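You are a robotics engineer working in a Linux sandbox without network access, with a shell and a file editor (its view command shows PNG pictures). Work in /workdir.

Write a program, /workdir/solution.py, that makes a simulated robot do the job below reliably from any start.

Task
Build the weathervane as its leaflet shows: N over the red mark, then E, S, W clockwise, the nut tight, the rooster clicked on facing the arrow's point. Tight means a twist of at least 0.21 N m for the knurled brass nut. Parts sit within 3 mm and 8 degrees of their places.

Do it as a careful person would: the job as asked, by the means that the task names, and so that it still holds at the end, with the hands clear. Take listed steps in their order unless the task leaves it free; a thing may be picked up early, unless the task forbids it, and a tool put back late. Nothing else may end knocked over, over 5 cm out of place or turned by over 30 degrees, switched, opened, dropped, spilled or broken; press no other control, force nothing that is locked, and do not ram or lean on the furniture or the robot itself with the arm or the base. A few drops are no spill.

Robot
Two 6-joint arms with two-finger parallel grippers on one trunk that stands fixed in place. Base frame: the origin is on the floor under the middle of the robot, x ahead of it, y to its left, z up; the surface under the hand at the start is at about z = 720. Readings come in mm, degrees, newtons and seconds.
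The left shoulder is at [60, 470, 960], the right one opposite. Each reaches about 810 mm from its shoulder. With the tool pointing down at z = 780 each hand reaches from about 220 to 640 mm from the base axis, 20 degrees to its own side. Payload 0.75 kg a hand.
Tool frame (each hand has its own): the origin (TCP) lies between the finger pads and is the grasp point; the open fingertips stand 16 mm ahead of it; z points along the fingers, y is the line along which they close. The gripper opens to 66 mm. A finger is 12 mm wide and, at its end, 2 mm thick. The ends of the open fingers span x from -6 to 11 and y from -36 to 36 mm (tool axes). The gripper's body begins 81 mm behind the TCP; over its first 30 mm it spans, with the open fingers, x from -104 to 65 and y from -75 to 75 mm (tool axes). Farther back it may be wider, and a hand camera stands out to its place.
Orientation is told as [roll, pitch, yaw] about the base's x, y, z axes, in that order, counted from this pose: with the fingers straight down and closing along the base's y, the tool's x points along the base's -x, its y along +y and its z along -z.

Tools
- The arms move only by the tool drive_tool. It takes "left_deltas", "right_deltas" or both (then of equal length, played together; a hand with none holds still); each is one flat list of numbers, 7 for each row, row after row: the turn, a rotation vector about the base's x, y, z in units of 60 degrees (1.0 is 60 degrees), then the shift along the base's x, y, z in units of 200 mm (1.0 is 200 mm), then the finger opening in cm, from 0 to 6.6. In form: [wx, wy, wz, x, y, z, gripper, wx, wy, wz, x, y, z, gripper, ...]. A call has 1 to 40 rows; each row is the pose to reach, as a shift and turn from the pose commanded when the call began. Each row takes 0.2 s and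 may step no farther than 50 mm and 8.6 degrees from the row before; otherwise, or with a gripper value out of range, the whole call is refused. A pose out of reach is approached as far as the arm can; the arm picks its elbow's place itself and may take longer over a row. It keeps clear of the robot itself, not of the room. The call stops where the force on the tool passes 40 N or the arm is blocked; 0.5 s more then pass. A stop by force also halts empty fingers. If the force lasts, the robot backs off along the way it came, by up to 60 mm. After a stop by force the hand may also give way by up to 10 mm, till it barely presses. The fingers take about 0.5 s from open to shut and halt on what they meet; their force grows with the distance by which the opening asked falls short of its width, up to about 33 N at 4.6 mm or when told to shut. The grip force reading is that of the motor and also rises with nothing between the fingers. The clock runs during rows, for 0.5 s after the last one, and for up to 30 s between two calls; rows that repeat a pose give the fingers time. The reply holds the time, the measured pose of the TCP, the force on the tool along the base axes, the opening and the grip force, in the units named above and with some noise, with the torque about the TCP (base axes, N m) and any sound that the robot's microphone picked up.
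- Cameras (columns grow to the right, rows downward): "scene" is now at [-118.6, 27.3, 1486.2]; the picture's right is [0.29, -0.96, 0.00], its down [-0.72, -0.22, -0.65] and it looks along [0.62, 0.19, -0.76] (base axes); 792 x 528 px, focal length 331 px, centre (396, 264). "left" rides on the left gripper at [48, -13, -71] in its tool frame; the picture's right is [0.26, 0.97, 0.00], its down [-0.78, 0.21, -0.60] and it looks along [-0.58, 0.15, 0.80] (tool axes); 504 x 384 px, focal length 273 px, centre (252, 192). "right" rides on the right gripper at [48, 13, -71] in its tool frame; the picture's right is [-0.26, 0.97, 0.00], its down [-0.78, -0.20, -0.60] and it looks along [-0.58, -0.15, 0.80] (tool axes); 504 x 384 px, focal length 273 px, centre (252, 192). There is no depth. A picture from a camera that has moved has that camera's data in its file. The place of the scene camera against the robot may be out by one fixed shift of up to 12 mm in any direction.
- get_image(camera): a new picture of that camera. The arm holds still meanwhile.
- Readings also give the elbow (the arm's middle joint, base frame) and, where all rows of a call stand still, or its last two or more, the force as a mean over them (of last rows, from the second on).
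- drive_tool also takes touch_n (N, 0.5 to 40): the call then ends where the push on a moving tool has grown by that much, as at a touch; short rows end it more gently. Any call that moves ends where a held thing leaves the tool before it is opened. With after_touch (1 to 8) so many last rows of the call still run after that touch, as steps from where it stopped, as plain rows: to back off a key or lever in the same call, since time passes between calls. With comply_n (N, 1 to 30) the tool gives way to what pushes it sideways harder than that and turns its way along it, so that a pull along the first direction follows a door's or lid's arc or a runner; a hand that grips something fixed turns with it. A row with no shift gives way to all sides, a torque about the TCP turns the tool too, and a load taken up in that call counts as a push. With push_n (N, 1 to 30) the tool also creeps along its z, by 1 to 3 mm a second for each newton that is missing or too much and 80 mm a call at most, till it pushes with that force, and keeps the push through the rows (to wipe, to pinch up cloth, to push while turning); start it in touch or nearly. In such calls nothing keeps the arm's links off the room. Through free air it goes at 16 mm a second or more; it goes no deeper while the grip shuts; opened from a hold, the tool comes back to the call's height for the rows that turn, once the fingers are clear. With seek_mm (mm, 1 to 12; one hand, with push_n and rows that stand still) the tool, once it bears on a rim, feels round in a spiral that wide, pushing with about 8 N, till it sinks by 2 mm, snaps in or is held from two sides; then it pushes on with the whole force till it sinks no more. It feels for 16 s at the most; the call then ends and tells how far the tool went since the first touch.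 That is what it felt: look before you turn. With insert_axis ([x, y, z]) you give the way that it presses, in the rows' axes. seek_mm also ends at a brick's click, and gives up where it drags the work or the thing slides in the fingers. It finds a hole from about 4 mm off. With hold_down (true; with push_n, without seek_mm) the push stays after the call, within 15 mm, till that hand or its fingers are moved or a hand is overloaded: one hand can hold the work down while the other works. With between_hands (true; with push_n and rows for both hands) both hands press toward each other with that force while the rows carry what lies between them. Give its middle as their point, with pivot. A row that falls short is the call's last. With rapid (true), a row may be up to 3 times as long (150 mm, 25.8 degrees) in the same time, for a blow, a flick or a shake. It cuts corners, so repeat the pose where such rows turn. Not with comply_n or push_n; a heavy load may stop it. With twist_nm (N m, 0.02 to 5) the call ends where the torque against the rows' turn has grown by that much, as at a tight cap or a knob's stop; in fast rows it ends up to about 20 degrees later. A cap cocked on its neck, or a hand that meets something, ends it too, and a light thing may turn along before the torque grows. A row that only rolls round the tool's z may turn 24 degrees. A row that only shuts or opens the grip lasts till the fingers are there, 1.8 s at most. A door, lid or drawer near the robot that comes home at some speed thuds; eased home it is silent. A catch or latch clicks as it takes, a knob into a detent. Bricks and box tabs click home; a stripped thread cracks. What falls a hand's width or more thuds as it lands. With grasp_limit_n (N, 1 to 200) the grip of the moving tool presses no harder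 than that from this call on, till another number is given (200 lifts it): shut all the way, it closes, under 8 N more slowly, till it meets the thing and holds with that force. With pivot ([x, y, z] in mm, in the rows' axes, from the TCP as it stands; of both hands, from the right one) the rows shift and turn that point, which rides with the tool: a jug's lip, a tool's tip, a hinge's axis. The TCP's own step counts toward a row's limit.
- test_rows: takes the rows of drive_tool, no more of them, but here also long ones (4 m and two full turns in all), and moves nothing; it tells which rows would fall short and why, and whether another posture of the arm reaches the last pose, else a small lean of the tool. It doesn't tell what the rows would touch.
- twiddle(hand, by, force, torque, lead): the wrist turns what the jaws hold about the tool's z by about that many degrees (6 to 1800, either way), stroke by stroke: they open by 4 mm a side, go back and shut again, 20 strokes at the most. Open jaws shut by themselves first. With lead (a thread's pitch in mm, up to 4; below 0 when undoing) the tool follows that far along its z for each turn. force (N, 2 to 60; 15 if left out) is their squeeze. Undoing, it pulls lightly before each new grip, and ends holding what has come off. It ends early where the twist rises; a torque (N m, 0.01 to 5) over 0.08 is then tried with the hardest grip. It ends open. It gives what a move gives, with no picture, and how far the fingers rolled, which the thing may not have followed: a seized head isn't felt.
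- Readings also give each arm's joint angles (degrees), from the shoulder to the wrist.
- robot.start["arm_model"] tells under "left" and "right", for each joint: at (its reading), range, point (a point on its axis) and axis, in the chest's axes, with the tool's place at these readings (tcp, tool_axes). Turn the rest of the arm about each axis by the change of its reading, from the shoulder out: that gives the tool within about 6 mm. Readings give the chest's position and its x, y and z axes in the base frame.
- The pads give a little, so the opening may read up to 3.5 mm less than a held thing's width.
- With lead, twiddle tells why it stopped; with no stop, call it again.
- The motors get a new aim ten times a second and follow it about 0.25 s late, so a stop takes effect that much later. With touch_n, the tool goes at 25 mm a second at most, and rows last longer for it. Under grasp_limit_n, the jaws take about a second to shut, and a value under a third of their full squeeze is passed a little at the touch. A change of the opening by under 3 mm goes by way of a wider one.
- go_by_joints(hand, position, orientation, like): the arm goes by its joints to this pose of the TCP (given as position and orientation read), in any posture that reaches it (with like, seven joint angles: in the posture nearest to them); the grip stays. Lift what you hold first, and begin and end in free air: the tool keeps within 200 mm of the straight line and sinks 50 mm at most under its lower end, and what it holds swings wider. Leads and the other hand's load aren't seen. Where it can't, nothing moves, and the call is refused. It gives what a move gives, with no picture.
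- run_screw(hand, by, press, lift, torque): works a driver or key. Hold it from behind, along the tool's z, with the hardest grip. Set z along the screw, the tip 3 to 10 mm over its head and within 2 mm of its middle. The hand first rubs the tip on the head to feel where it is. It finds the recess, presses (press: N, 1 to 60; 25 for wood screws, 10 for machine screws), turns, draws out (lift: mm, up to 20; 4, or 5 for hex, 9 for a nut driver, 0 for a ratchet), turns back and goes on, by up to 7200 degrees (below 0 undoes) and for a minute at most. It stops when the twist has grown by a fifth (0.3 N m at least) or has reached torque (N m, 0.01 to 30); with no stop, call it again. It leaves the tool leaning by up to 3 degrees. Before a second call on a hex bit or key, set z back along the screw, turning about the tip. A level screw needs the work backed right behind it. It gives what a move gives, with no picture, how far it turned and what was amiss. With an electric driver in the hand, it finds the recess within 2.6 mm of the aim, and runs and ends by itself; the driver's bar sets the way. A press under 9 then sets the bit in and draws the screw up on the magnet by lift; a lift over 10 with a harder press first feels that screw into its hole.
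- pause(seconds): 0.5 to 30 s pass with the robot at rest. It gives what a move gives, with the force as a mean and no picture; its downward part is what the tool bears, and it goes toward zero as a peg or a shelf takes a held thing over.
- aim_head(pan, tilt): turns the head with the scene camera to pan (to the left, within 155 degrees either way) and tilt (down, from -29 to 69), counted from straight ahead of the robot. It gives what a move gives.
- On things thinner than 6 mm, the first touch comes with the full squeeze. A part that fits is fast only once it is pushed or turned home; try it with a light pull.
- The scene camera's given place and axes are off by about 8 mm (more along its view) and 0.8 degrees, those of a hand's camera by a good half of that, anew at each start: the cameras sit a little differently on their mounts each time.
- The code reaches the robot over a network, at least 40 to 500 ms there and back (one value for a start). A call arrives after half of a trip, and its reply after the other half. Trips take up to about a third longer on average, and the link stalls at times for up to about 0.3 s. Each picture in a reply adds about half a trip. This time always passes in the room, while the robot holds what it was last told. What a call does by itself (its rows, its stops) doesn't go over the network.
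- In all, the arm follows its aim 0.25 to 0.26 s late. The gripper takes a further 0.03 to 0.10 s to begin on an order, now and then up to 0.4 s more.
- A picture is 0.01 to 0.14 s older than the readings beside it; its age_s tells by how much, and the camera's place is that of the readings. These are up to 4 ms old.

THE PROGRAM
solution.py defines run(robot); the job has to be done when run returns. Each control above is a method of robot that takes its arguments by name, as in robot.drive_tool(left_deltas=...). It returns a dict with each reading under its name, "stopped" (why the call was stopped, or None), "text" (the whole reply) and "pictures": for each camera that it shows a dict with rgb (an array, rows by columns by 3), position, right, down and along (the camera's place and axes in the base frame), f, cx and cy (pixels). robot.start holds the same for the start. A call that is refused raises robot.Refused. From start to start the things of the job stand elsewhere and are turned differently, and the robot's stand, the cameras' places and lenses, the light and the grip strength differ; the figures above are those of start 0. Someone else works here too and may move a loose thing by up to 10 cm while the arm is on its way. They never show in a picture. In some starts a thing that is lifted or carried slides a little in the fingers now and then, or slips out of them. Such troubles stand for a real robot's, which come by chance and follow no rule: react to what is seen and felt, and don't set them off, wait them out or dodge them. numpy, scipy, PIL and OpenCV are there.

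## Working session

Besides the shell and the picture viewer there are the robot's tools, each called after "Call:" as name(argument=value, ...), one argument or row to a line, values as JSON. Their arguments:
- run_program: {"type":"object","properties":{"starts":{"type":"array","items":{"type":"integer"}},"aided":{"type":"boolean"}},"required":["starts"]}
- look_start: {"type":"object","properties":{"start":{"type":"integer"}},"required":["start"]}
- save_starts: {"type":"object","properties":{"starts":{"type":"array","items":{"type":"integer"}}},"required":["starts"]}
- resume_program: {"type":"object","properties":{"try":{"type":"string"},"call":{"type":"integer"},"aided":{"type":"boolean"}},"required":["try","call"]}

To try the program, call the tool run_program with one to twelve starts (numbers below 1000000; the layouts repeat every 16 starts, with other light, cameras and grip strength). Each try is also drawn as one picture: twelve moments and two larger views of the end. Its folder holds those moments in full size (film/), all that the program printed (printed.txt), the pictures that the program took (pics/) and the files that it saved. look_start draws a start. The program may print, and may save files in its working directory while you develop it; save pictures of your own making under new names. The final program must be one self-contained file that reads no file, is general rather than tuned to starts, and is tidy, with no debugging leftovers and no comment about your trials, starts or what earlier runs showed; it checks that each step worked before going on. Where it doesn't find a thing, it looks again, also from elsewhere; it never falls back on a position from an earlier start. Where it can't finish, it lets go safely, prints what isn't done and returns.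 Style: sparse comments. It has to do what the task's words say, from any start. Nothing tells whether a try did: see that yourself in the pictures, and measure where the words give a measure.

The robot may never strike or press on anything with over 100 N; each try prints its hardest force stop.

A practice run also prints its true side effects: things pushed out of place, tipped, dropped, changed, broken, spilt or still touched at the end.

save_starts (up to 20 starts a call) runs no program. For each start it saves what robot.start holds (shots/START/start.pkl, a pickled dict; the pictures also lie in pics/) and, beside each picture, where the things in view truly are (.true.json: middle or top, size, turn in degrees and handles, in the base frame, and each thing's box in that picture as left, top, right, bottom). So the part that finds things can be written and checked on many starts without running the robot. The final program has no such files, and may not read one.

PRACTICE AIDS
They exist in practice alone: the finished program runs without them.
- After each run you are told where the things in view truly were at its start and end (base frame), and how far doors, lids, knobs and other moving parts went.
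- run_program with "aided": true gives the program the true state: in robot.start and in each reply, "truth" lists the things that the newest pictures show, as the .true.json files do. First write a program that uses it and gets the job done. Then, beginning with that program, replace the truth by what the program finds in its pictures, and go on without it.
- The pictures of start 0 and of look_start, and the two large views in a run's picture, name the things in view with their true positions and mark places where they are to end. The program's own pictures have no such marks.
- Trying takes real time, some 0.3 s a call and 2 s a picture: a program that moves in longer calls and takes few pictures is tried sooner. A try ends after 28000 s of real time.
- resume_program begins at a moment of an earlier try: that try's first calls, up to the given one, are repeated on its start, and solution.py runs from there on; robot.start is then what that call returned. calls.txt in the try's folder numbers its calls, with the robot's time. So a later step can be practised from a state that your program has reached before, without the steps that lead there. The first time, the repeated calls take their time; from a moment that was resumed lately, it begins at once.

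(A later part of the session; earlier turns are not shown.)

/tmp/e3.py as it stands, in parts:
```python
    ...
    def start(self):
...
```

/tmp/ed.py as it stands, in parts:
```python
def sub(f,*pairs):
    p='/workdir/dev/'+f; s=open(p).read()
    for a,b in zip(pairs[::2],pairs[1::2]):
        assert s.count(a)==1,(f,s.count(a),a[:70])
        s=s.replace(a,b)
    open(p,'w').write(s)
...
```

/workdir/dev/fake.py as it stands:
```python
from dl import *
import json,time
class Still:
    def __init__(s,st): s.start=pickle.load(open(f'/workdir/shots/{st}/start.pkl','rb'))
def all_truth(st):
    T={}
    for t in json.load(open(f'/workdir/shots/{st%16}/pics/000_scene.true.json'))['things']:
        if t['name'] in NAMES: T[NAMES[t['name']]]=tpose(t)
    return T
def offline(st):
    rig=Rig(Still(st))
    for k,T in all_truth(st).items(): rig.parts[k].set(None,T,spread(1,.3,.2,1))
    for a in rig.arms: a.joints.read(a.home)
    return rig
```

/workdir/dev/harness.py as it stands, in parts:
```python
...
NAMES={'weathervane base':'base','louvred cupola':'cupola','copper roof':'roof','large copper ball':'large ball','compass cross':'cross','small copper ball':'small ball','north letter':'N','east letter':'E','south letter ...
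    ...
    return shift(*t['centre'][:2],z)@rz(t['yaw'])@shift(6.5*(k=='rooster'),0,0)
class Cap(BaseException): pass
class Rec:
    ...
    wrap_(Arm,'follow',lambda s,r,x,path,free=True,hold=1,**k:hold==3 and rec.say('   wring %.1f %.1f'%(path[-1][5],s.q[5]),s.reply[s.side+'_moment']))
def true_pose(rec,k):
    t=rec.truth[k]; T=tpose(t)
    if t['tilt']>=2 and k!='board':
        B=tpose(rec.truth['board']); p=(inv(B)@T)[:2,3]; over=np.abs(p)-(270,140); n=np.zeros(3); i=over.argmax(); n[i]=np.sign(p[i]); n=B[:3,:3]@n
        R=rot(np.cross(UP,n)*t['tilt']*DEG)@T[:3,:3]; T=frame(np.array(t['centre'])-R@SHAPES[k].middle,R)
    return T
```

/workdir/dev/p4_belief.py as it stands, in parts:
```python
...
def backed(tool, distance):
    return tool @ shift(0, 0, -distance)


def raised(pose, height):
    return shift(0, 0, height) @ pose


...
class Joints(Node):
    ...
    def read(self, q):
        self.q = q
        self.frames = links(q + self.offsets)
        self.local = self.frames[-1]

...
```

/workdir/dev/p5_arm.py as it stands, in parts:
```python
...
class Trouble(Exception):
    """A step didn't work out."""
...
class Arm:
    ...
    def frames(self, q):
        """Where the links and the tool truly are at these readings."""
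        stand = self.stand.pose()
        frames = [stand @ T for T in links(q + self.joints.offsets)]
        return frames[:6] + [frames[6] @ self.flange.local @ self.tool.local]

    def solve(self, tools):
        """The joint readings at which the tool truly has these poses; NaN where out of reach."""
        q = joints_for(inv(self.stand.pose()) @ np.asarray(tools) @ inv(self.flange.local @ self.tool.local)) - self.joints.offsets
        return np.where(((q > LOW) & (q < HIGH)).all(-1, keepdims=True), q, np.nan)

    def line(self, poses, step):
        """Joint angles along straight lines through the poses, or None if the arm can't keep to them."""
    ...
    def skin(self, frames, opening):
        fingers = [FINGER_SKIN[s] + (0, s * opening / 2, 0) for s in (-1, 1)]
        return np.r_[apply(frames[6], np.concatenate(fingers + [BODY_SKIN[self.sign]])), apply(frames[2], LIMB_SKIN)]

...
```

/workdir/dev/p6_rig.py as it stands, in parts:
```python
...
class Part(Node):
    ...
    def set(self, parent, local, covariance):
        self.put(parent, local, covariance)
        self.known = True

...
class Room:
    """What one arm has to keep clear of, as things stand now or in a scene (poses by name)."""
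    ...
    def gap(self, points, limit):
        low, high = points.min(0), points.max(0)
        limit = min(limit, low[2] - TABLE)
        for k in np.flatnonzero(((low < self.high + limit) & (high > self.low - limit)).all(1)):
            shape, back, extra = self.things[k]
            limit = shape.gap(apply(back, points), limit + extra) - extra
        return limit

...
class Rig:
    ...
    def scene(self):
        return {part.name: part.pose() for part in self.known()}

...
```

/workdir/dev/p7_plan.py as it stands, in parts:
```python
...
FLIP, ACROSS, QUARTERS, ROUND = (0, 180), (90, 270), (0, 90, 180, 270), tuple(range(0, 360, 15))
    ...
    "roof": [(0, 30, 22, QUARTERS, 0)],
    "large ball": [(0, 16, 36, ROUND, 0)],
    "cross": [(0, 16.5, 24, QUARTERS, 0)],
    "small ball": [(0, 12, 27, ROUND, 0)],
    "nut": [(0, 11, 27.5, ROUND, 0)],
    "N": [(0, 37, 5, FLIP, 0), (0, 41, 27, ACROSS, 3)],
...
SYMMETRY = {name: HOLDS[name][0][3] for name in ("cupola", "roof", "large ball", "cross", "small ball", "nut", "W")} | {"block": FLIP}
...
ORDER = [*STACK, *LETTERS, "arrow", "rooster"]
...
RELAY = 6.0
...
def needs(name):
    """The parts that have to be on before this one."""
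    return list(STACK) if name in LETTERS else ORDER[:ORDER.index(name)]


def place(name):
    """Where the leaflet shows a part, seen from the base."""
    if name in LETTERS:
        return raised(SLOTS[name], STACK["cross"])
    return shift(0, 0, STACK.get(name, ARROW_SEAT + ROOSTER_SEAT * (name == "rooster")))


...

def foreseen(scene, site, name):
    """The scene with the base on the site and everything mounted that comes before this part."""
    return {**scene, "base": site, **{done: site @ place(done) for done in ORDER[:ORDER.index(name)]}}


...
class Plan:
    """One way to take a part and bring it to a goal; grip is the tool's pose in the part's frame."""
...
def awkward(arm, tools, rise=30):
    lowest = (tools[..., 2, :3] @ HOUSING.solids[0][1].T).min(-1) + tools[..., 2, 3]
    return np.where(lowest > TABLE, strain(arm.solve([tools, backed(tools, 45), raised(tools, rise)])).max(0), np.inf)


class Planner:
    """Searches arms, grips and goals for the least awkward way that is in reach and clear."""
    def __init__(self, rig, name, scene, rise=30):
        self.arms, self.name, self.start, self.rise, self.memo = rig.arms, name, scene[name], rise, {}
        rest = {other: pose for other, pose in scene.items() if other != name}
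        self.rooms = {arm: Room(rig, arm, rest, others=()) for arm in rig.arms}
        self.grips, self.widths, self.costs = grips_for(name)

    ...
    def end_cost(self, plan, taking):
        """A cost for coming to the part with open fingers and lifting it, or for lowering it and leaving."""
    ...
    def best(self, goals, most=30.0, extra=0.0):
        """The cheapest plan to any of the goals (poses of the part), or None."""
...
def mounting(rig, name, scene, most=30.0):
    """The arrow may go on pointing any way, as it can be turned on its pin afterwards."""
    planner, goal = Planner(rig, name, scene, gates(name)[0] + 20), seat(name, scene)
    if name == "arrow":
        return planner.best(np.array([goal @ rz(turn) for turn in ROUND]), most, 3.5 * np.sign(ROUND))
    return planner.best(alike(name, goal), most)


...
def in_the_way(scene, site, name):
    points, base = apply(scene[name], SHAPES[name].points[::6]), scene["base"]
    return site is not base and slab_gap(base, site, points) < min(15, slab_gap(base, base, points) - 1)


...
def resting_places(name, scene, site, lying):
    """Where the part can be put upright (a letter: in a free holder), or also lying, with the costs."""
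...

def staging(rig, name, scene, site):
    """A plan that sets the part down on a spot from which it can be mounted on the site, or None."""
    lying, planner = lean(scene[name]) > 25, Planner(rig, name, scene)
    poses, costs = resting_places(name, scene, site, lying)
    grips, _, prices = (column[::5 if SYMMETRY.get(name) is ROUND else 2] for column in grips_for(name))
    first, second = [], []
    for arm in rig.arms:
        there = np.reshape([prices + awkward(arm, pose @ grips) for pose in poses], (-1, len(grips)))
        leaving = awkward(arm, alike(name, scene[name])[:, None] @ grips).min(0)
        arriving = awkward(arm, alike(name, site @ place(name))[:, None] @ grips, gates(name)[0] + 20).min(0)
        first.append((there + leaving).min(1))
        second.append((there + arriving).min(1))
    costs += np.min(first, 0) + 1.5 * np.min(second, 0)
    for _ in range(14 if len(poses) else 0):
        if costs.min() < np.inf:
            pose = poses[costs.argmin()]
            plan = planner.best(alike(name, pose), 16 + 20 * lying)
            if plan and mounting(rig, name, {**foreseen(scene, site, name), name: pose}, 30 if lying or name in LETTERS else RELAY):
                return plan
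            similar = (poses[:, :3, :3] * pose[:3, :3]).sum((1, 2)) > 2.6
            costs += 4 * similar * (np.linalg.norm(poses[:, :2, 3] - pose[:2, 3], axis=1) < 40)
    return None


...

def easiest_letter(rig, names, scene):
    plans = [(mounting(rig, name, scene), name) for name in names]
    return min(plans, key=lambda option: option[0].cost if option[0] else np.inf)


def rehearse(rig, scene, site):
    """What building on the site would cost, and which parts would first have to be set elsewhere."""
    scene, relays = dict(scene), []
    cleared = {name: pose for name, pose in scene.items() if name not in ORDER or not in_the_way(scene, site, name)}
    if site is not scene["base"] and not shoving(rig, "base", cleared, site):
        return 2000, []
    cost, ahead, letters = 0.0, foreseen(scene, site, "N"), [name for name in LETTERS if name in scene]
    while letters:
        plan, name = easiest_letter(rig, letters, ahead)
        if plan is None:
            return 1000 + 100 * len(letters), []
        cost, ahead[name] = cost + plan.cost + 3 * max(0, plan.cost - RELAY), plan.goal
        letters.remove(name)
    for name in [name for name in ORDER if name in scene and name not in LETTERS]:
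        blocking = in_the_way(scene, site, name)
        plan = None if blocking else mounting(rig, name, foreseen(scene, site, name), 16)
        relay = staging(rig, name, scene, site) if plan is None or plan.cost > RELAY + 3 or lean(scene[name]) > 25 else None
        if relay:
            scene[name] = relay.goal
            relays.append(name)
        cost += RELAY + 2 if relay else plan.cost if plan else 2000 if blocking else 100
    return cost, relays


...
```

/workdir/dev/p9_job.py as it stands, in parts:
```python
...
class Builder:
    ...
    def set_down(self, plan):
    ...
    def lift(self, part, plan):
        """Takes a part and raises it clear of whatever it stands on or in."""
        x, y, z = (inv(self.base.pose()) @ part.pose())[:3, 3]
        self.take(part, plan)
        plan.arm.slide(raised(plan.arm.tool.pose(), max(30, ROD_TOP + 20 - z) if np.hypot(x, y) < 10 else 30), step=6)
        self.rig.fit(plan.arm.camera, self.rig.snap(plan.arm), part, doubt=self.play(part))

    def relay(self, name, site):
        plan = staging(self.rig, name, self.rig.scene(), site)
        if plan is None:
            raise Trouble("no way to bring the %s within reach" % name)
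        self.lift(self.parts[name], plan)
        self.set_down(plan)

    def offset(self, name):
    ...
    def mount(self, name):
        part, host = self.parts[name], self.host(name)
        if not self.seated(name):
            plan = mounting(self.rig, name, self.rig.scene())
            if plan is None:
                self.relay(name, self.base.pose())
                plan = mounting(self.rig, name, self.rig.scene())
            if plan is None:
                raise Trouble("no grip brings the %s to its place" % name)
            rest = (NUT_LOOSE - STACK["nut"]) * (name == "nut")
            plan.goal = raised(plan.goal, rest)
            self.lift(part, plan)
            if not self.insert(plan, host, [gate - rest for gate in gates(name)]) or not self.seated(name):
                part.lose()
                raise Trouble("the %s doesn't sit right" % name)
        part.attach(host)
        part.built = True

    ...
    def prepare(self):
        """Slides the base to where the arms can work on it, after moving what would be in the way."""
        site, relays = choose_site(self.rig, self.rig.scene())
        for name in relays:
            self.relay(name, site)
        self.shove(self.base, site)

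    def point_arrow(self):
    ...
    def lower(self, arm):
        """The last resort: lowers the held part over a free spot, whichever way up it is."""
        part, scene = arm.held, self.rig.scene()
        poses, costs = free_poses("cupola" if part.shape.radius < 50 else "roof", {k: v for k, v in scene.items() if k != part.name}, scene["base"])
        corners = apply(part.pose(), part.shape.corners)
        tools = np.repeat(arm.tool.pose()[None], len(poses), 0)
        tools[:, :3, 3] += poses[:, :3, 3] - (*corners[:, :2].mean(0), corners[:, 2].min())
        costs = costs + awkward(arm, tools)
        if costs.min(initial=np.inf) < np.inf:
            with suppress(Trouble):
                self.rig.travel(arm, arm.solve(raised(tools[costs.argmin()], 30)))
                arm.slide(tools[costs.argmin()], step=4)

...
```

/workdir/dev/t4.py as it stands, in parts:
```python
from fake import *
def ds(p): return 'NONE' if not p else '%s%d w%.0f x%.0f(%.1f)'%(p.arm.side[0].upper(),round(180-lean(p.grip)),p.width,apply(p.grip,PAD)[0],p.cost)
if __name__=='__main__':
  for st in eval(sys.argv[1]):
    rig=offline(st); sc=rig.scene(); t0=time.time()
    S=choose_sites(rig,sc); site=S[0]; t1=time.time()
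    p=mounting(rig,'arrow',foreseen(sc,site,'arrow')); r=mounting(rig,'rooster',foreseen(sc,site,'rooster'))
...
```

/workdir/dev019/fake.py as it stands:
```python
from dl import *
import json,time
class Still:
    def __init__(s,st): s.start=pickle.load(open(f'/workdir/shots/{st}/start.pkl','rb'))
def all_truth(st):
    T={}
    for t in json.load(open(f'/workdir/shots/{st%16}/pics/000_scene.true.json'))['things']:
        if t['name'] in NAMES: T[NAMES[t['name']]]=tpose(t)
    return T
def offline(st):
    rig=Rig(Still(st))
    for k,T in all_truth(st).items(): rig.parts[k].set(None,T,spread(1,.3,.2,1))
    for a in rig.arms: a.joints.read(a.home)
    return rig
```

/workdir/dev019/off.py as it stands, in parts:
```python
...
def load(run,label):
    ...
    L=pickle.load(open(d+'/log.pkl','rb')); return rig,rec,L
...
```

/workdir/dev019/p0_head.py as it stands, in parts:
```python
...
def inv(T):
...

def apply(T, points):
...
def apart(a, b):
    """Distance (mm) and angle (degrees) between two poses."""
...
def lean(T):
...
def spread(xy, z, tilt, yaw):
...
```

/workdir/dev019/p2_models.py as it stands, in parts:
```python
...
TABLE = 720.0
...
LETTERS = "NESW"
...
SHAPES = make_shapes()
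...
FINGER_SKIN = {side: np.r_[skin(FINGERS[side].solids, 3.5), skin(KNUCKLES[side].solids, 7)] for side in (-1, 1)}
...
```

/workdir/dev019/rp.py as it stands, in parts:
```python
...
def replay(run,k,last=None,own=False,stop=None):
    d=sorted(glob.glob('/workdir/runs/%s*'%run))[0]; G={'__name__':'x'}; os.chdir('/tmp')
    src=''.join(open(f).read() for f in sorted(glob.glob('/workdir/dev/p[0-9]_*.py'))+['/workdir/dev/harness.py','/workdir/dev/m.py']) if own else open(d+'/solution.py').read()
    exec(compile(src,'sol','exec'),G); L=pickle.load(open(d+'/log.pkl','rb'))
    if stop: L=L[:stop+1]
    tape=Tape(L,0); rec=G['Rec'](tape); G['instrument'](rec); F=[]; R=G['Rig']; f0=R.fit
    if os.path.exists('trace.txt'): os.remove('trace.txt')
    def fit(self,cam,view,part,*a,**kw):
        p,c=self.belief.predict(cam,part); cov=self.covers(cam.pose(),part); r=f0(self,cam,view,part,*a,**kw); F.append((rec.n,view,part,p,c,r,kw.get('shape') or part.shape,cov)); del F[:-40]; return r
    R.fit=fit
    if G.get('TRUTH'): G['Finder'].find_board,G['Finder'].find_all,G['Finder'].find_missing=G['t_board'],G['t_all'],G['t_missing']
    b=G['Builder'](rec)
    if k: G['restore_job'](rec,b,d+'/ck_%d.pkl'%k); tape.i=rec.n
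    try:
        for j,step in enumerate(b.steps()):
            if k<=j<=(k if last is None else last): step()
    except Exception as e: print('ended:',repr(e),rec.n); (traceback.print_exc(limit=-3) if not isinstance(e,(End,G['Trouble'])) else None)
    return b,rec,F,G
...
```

View /workdir/pics/a.png

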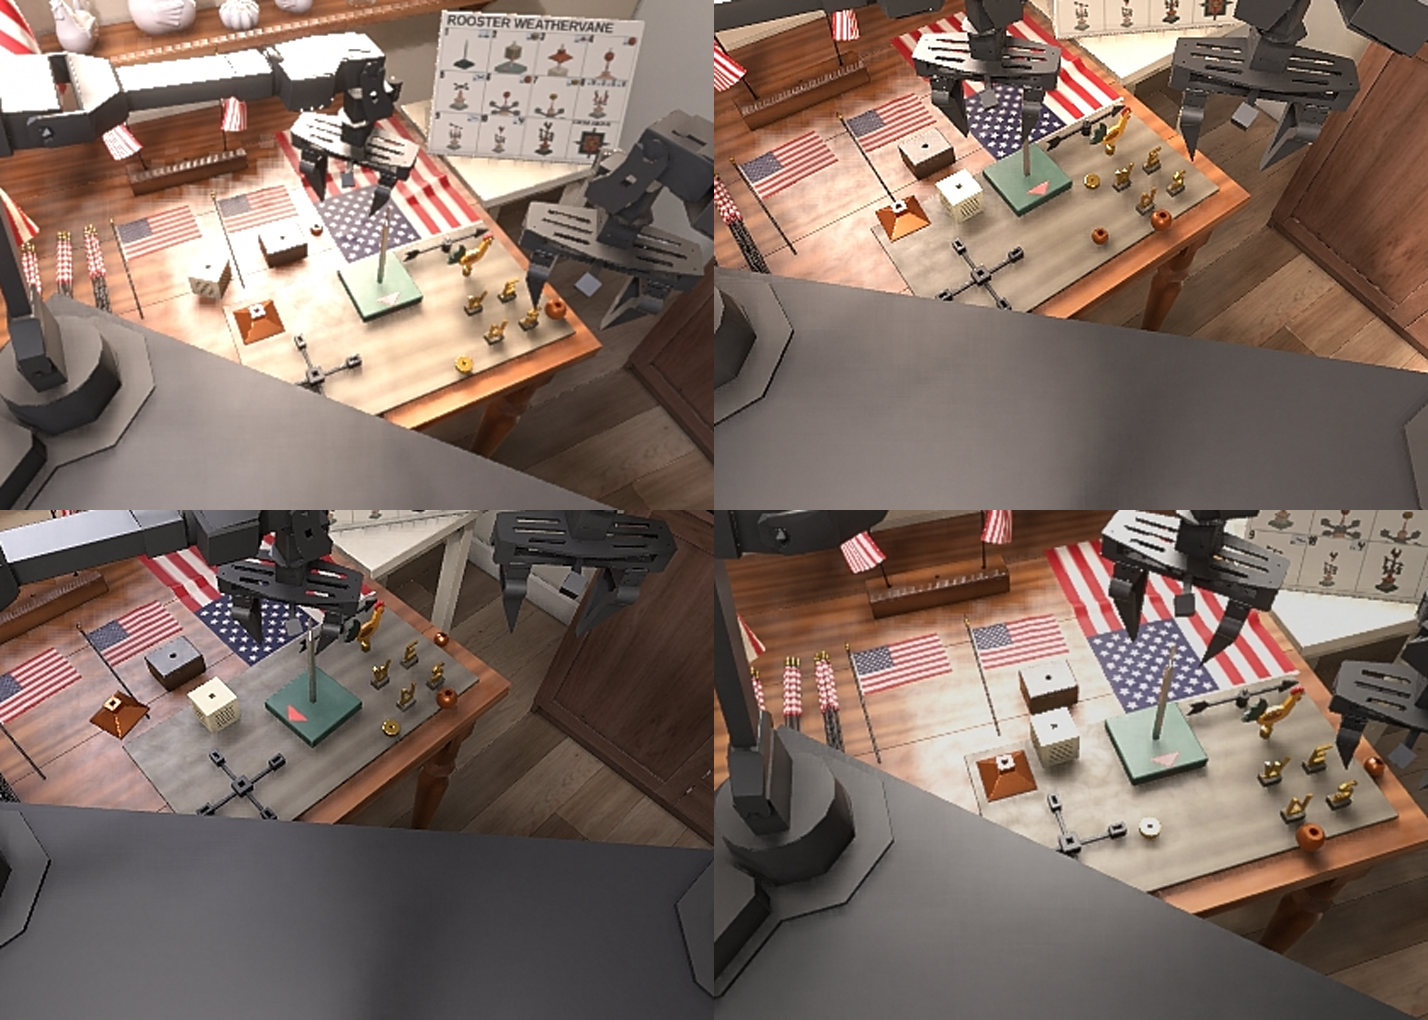

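```bash
cd /workdir/dev; export OMP_NUM_THREADS=1; cat > t8.py <<'E'
from t4 import *
from collections import Counter
def why(pl,names,arm,tools,opening,pose):
    path=arm.line(tools,16)
    if path is None: return 'line'
    room=pl.rooms[arm]; n=2*len(FINGER_SKIN[1])
    for q in path:
        pts=arm.skin(arm.frames(q),opening)
        for lab,P,lim in (('body',pts[n:],5),('fing',pts[:n],.75)):
            if P[:,2].min()-TABLE<lim: return lab+'-table'
            for nm,(sh,back,ex) in zip(names,room.things):
                if sh.gap(apply(back,P),lim+ex+1)-ex<lim: return lab+'-'+nm
            if pose is not None and SHAPES[pl.name].gap(apply(inv(pose),P),5)<(3 if lab=='body' else .375): return lab+'-self'
def takes(rig,n,sc):
    pl=Planner(rig,n,sc); names=[k for k in sc if k!=n]+['trunk','clutter']
    for arm in rig.arms:
        k=pl.costs+awkward(arm,pl.start@pl.grips); C=Counter(); best=[]
        for i in np.argsort(k)[:np.isfinite(k).sum()]:
            t=pl.start@pl.grips[i]; p=Plan(arm,pl.grips[i],pl.widths[i],None)
            w=why(pl,names,arm,[t,backed(t,45)],p.opening,pl.start) or why(pl,names,arm,[t,raised(t,30)],p.width,None); C[w]+=1
            if w is None: best.append((round(k[i]+pl.end_cost(p,True),1),round(180-lean(p.grip)),arm.solve(t).round()))
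        print(n,arm.side,dict(C),sorted(best,key=lambda b:b[0])[:3])
if __name__=='__main__':
    rig=offline(14); sc=rig.scene(); takes(rig,'small ball',sc)
    rig=offline(15); sc=rig.scene(); takes(rig,'small ball',sc)
    rig=offline(2); sc=rig.scene(); takes(rig,'cupola',sc)
E
python3 t8.py
```

```text
small ball left {} []
small ball right {'fing-board': 53, 'body-S': 10, 'body-N': 2, 'body-E': 1, 'body-large ball': 5, 'body-board': 9, 'body-table': 57, 'line': 2} []
small ball left {} []
small ball right {'fing-board': 115, 'body-S': 16, None: 3, 'body-N': 2, 'body-E': 1, 'body-board': 8, 'body-large ball': 2, 'body-table': 71} [(np.float64(2.7), 20, array([  42.,   64.,   47.,  -21.,   63., -103.])), (np.float64(2.9), 15, array([  41.,   66.,   42.,  -15.,   66., -108.])), (np.float64(5.1), 25, array([ 44.,  63.,  50., -27.,  60., -98.]))]
cupola left {None: 30, 'body-clutter': 30, 'body-board': 2, 'body-table': 18} [(np.float64(0.2), 10, array([ -12.,   20.,  131.,   17.,   34., -126.])), (np.float64(0.3), 15, array([ -15.,   21.,  129.,   23.,   38., -133.])), (np.float64(0.4), 5, array([  -9.,   19.,  132.,    9.,   31., -116.]))]
cupola right {} []
```

```bash
cd /workdir/dev; export OMP_NUM_THREADS=1; python3 - <<'E'
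from ed import *
sub('p7_plan.py',
'"large ball": [(0, 16, 36, ROUND, 0)],','"large ball": [(0, 16, 36, ROUND, 0), (0, 18.5, 36, ROUND, 4)],',
'"small ball": [(0, 12, 27, ROUND, 0)],','"small ball": [(0, 12, 27, ROUND, 0), (0, 14.5, 27, ROUND, 4)],',
'"nut": [(0, 11, 27.5, ROUND, 0)],','"nut": [(0, 11, 27.5, ROUND, 0), (0, 15, 27.5, ROUND, 4)],',
'''def staging(rig, name, scene, site):
    """A plan that sets the part down on a spot from which it can be mounted on the site, or None."""
    lying, planner = lean(scene[name]) > 25, Planner(rig, name, scene)
    poses, costs = resting_places(name, scene, site, lying)
''','''def without(scene, name):
    return {other: pose for other, pose in scene.items() if other != name}


def hindrance(rig, name, scene, site, poses):
    """For each pose of the part, a cost for standing where the hands pass with the parts that come before it."""
    lanes, outline = [np.zeros((1, 3))], SHAPES[name].points[::len(SHAPES[name].points) // 60]
    for other in needs(name):
        plan = other in scene and not rig.parts[other].built and mounting(rig, other, foreseen(without(scene, name), site, other), 16)
        for pose, back in product((scene[other], plan.goal), (0, 45)) if plan else ():
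            lanes.append(plan.arm.skin(plan.arm.frames(plan.arm.solve(backed(pose @ plan.grip, back))), plan.opening))
    gaps = cKDTree(np.concatenate(lanes)).query(outline @ poses[:, :3, :3].swapaxes(1, 2) + poses[:, None, :3, 3], distance_upper_bound=30)[0]
    return (np.maximum(30 - gaps.min(1), 0) / 7) ** 2


def staging(rig, name, scene, site):
    """A plan that sets the part down on a spot from which it can be mounted on the site, or None."""
    lying, planner = lean(scene[name]) > 25, Planner(rig, name, scene)
    poses, costs = resting_places(name, scene, site, lying)
    if not len(poses):
        return None
''',
'''    costs += np.min(first, 0) + 1.5 * np.min(second, 0)
    for _ in range(14 if len(poses) else 0):''','''    costs += np.min(first, 0) + 1.5 * np.min(second, 0) + hindrance(rig, name, scene, site, poses)
    for _ in range(14):''',
"there = np.reshape([prices + awkward(arm, pose @ grips) for pose in poses], (-1, len(grips)))","there = np.array([prices + awkward(arm, pose @ grips) for pose in poses])",
"""        rest = {other: pose for other, pose in scene.items() if other != name}
        self.rooms = {arm: Room(rig, arm, rest, others=()) for arm in rig.arms}""","""        self.rooms = {arm: Room(rig, arm, without(scene, name), others=()) for arm in rig.arms}""",
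'''        if plan is None:
            return 1000 + 100 * len(letters), []
        cost, ahead[name] = cost + plan.cost + 3 * max(0, plan.cost - RELAY), plan.goal
''','''        if plan is None and (len(letters) > 1 or not staging(rig, name, ahead, site)):
            return 1000 + 100 * len(letters), []
        cost += plan.cost + 3 * max(0, plan.cost - RELAY) if plan else 35
        ahead[name] = site @ place(name)
''',
'''    for name in [name for name in ORDER if name in scene and name not in LETTERS]:
        blocking''','''    for name in sorted(set(ORDER) & set(scene) - set(LETTERS), key=lambda name: (name != "cross", ORDER.index(name))):
        blocking''',
'''def easiest_letter(''','''def obstacle(rig, name, scene):
    """The name of a loose part that keeps the hands from mounting this one, or None."""
    others = [other for other in ORDER if other in scene and other != name and not rig.parts[other].built]
    others.sort(key=lambda other: min(apart(scene[other], scene[end])[0] for end in (name, "base")))
    for other in others[:5]:
        rest = without(scene, other)
        if (mounting(rig, name, rest) or staging(rig, name, rest, scene["base"])) and staging(rig, other, scene, scene["base"]):
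            return other
    return None


def easiest_letter(''',
'''[::5 if SYMMETRY.get(name) is ROUND else 2]''','''[::7 if SYMMETRY.get(name) is ROUND else 2]''',
)
s=open('p7_plan.py').read()
w='''def without(scene, name):
    return {other: pose for other, pose in scene.items() if other != name}


'''
s=s.replace(w,'').replace('def foreseen(',w+'def foreseen('); open('p7_plan.py','w').write(s)
sub('p9_job.py',
'''        plan = staging(self.rig, name, self.rig.scene(), site)
        if plan is None:
            raise Trouble("no way to bring the %s within reach" % name)
        self.lift(self.parts[name], plan)
        self.set_down(plan)
''','''        """Sets a part where it is easier to take; tells whether there was a way."""
        plan = staging(self.rig, name, self.rig.scene(), site)
        if plan:
            self.lift(self.parts[name], plan)
            self.set_down(plan)
        return bool(plan)

    def access(self, name):
        """A plan to mount a part, for which it or its neighbour may first have to be set elsewhere."""
        for _ in range(3):
            plan = mounting(self.rig, name, self.rig.scene())
            if plan:
                return plan
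            if not self.relay(name, self.base.pose()):
                other = obstacle(self.rig, name, self.rig.scene())
                if not (other and self.relay(other, self.base.pose())):
                    break
        raise Trouble("no grip brings the %s to its place" % name)
''',
'''            plan = mounting(self.rig, name, self.rig.scene())
            if plan is None:
                self.relay(name, self.base.pose())
                plan = mounting(self.rig, name, self.rig.scene())
            if plan is None:
                raise Trouble("no grip brings the %s to its place" % name)
            rest =''','''            plan = self.access(name)
            rest =''',
'''        for name in relays:
            self.relay(name, site)
''','''        for name in relays:
            if not self.relay(name, site) and in_the_way(self.rig.scene(), site, name):
                raise Trouble("the %s stays in the base's way" % name)
''',
'{k: v for k, v in scene.items() if k != part.name}','without(scene, part.name)')
E
cat > fake.py <<'E'
from dl import *
import json,time
class Still:
    def __init__(s,st): s.start=pickle.load(open(f'/workdir/shots/{st}/start.pkl','rb'))
_h=open('/workdir/dev/harness.py').read(); exec(_h[_h.index('def true_pose'):]); exec(_h[_h.index('NAMES='):_h.index('class Cap')])
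def all_truth(st):
    class R: truth={NAMES[t['name']]:t for t in json.load(open(f'/workdir/shots/{st%16}/pics/000_scene.true.json'))['things'] if t['name'] in NAMES}
    return {k:true_pose(R,k) for k in R.truth}
def offline(st):
    rig=Rig(Still(st))
    for k,T in all_truth(st).items(): rig.parts[k].set(None,T,spread(1,.3,.2,1))
    for a in rig.arms: a.joints.read(a.home)
    return rig
E
(timeout 570 python3 t1.py "[13,2,6]" > /tmp/o1 2>&1) & (timeout 570 python3 t1.py "[14,15,12]" > /tmp/o2 2>&1); wait; cat /tmp/o1 /tmp/o2 | cut -c1-620
```

```text
13 241s ["[-100  -60]/30:2028['cupola'] 8s", "[-140  -80]/15:2026['cupola'] 7s", "[-140  -60]/60:2047['cupola'] 40s", "[-40 -80]/-15:66['cross', 'cupola', 'small ball'] 43s", "[-100  -80]/0:2021['cross'] 8s", "[-80 -60]/60:2055['cross'] 36s", '[-180  -80]/15:4044 33s', '[  0 -20]/15:1100 37s'] 
     site [-40. -80.] turn -15 d=[497, 606] RELAY cross ('L25 w24 x0(5.4)', array([-225.,  -75.])) RELAY cupola ('L0 w56 x0(-0.6)', array([-125.,   75.])) RELAY small ball ('L10 w27 x0(-0.5)', array([-225.,   50.])) drag L50 w8 x0(2.4) | cup L50 w56(2.0) roo L35 w22(0.8) lar R25 w36(0.0) cro L45 w24(2.9) sma L10 w27(-0.5) nut L10 w28(0.6) N R5 w5(-0.6) E R30 w24(3.5) S R35 w5(3.9) W L20 w5(0.7) arr L40 w18(1.4) roo L35 w6(0.2)
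2 38s ['[-80 -80]/15:2012 8s', "[-20 -20]/15:29['rooster'] 10s"] 
     site [-20. -20.] turn 15 d=[472, 664] RELAY rooster ('L30 w6 x0(1.3)', array([200.,  25.])) drag L50 w8 x0(2.1) | cup L45 w56(1.8) roo L35 w22(2.1) lar R35 w36(0.2) cro L45 w24(2.9) sma L5 w27(-0.3) nut L0 w28(-0.2) N R15 w5(-0.5) E L30 w5(1.9) S L35 w5(6.6) W L10 w5(0.1) arr L25 w18(-0.2) roo L30 w6(4.7)
6 76s ["[-1 70]/-30:19['nut', 'arrow'] 29s", "[-20  80]/0:24['nut', 'rooster'] 26s"] 
     site [-1. 70.] turn -30 d=[545, 739] RELAY nut ('L45 w28 x0(4.3)', array([   0., -100.])) RELAY arrow ('R25 w5 x25(2.8)', array([200.,  75.])) drag L45 w8 x0(3.6) | cup L50 w56 x-12(1.1) roo L35 w22(0.2) lar L25 w36(0.5) cro L0 w24(-0.2) sma L10 w27(0.1) nut L5 w28(-0.6) N L0 w5(-0.6) E L20 w5(-0.3) S L20 w5(-0.3) W L5 w5(-0.2) arr R50 w5 x25(4.2) roo R60 w6(3.1)
14 115s ["[-40 -60]/60:68['cross', 'cupola'] 15s", "[-80 -60]/60:67['cross', 'cupola'] 14s", "[-40 -60]/60:68['cross', 'cupola'] 12s", "[-80 -60]/60:67['cross', 'cupola'] 9s", "[-100  -80]/-15:56['cross', 'cupola'] 38s"] 
     site [-100.  -80.] turn -15 d=[438, 626] RELAY cross ('L0 w24 x0(0.2)', array([-225.,   25.])) RELAY cupola ('L0 w56 x0(-0.6)', array([-100.,  100.])) drag L50 w8 x0(2.1) | cup L45 w56 x-12(5.3) roo L35 w22(0.4) lar R25 w36(0.0) cro L0 w24(0.1) sma R40 w27(2.2) nut L10 w28(-0.2) N L25 w5(0.1) E NONE S R20 w5(0.1) W L25 w5(-0.0) arr L40 w18(0.8) roo L35 w6(1.7)
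15 63s ["[-20  80]/-15:48['small ball', 'rooster'] 16s", "[-60 -80]/15:2015['nut'] 26s"] 
     site [-20.  80.] turn -15 d=[466, 767] RELAY small ball ('R25 w27 x0(0.4)', array([  25., -100.])) RELAY rooster ('L20 w6 x0(-0.3)', array([ 75., -50.])) drag L45 w8 x0(4.1) | cup L45 w56 x-12(2.7) roo L35 w22(2.3) lar L30 w36(-0.0) cro L45 w24(2.9) sma L10 w27(-0.5) nut L0 w28(-0.6) N L10 w5(0.5) E L30 w5(4.6) S L30 w5(1.0) W L10 w5(5.8) arr L25 w18(6.5) roo L15 w6(-0.5)
12 193s ["[-20  80]/0:70['nut', 'arrow', 'rooster'] 62s", '[-80 -60]/-60:2026 23s', "[-20  40]/-30:64['arrow'] 51s", "[-40 -20]/-60:44['cross', 'arrow'] 28s"] 
     site [-40. -20.] turn -60 d=[441, 678] RELAY cross ('L25 w24 x0(5.6)', array([-200.,  -50.])) RELAY arrow ('L35 w6 x0(4.6)', array([175., 100.])) drag L50 w8 x0(3.7) | cup L45 w56 x12(2.1) roo L50 w22(3.3) lar L25 w36(0.0) cro L30 w24(5.0) sma L0 w27(-0.6) nut R45 w28(2.5) N L15 w5(-0.5) E L40 w5(8.8) S L30 w5(1.0) W L10 w5(-0.5) arr L30 w6(4.3) roo L20 w6(-0.3)
```

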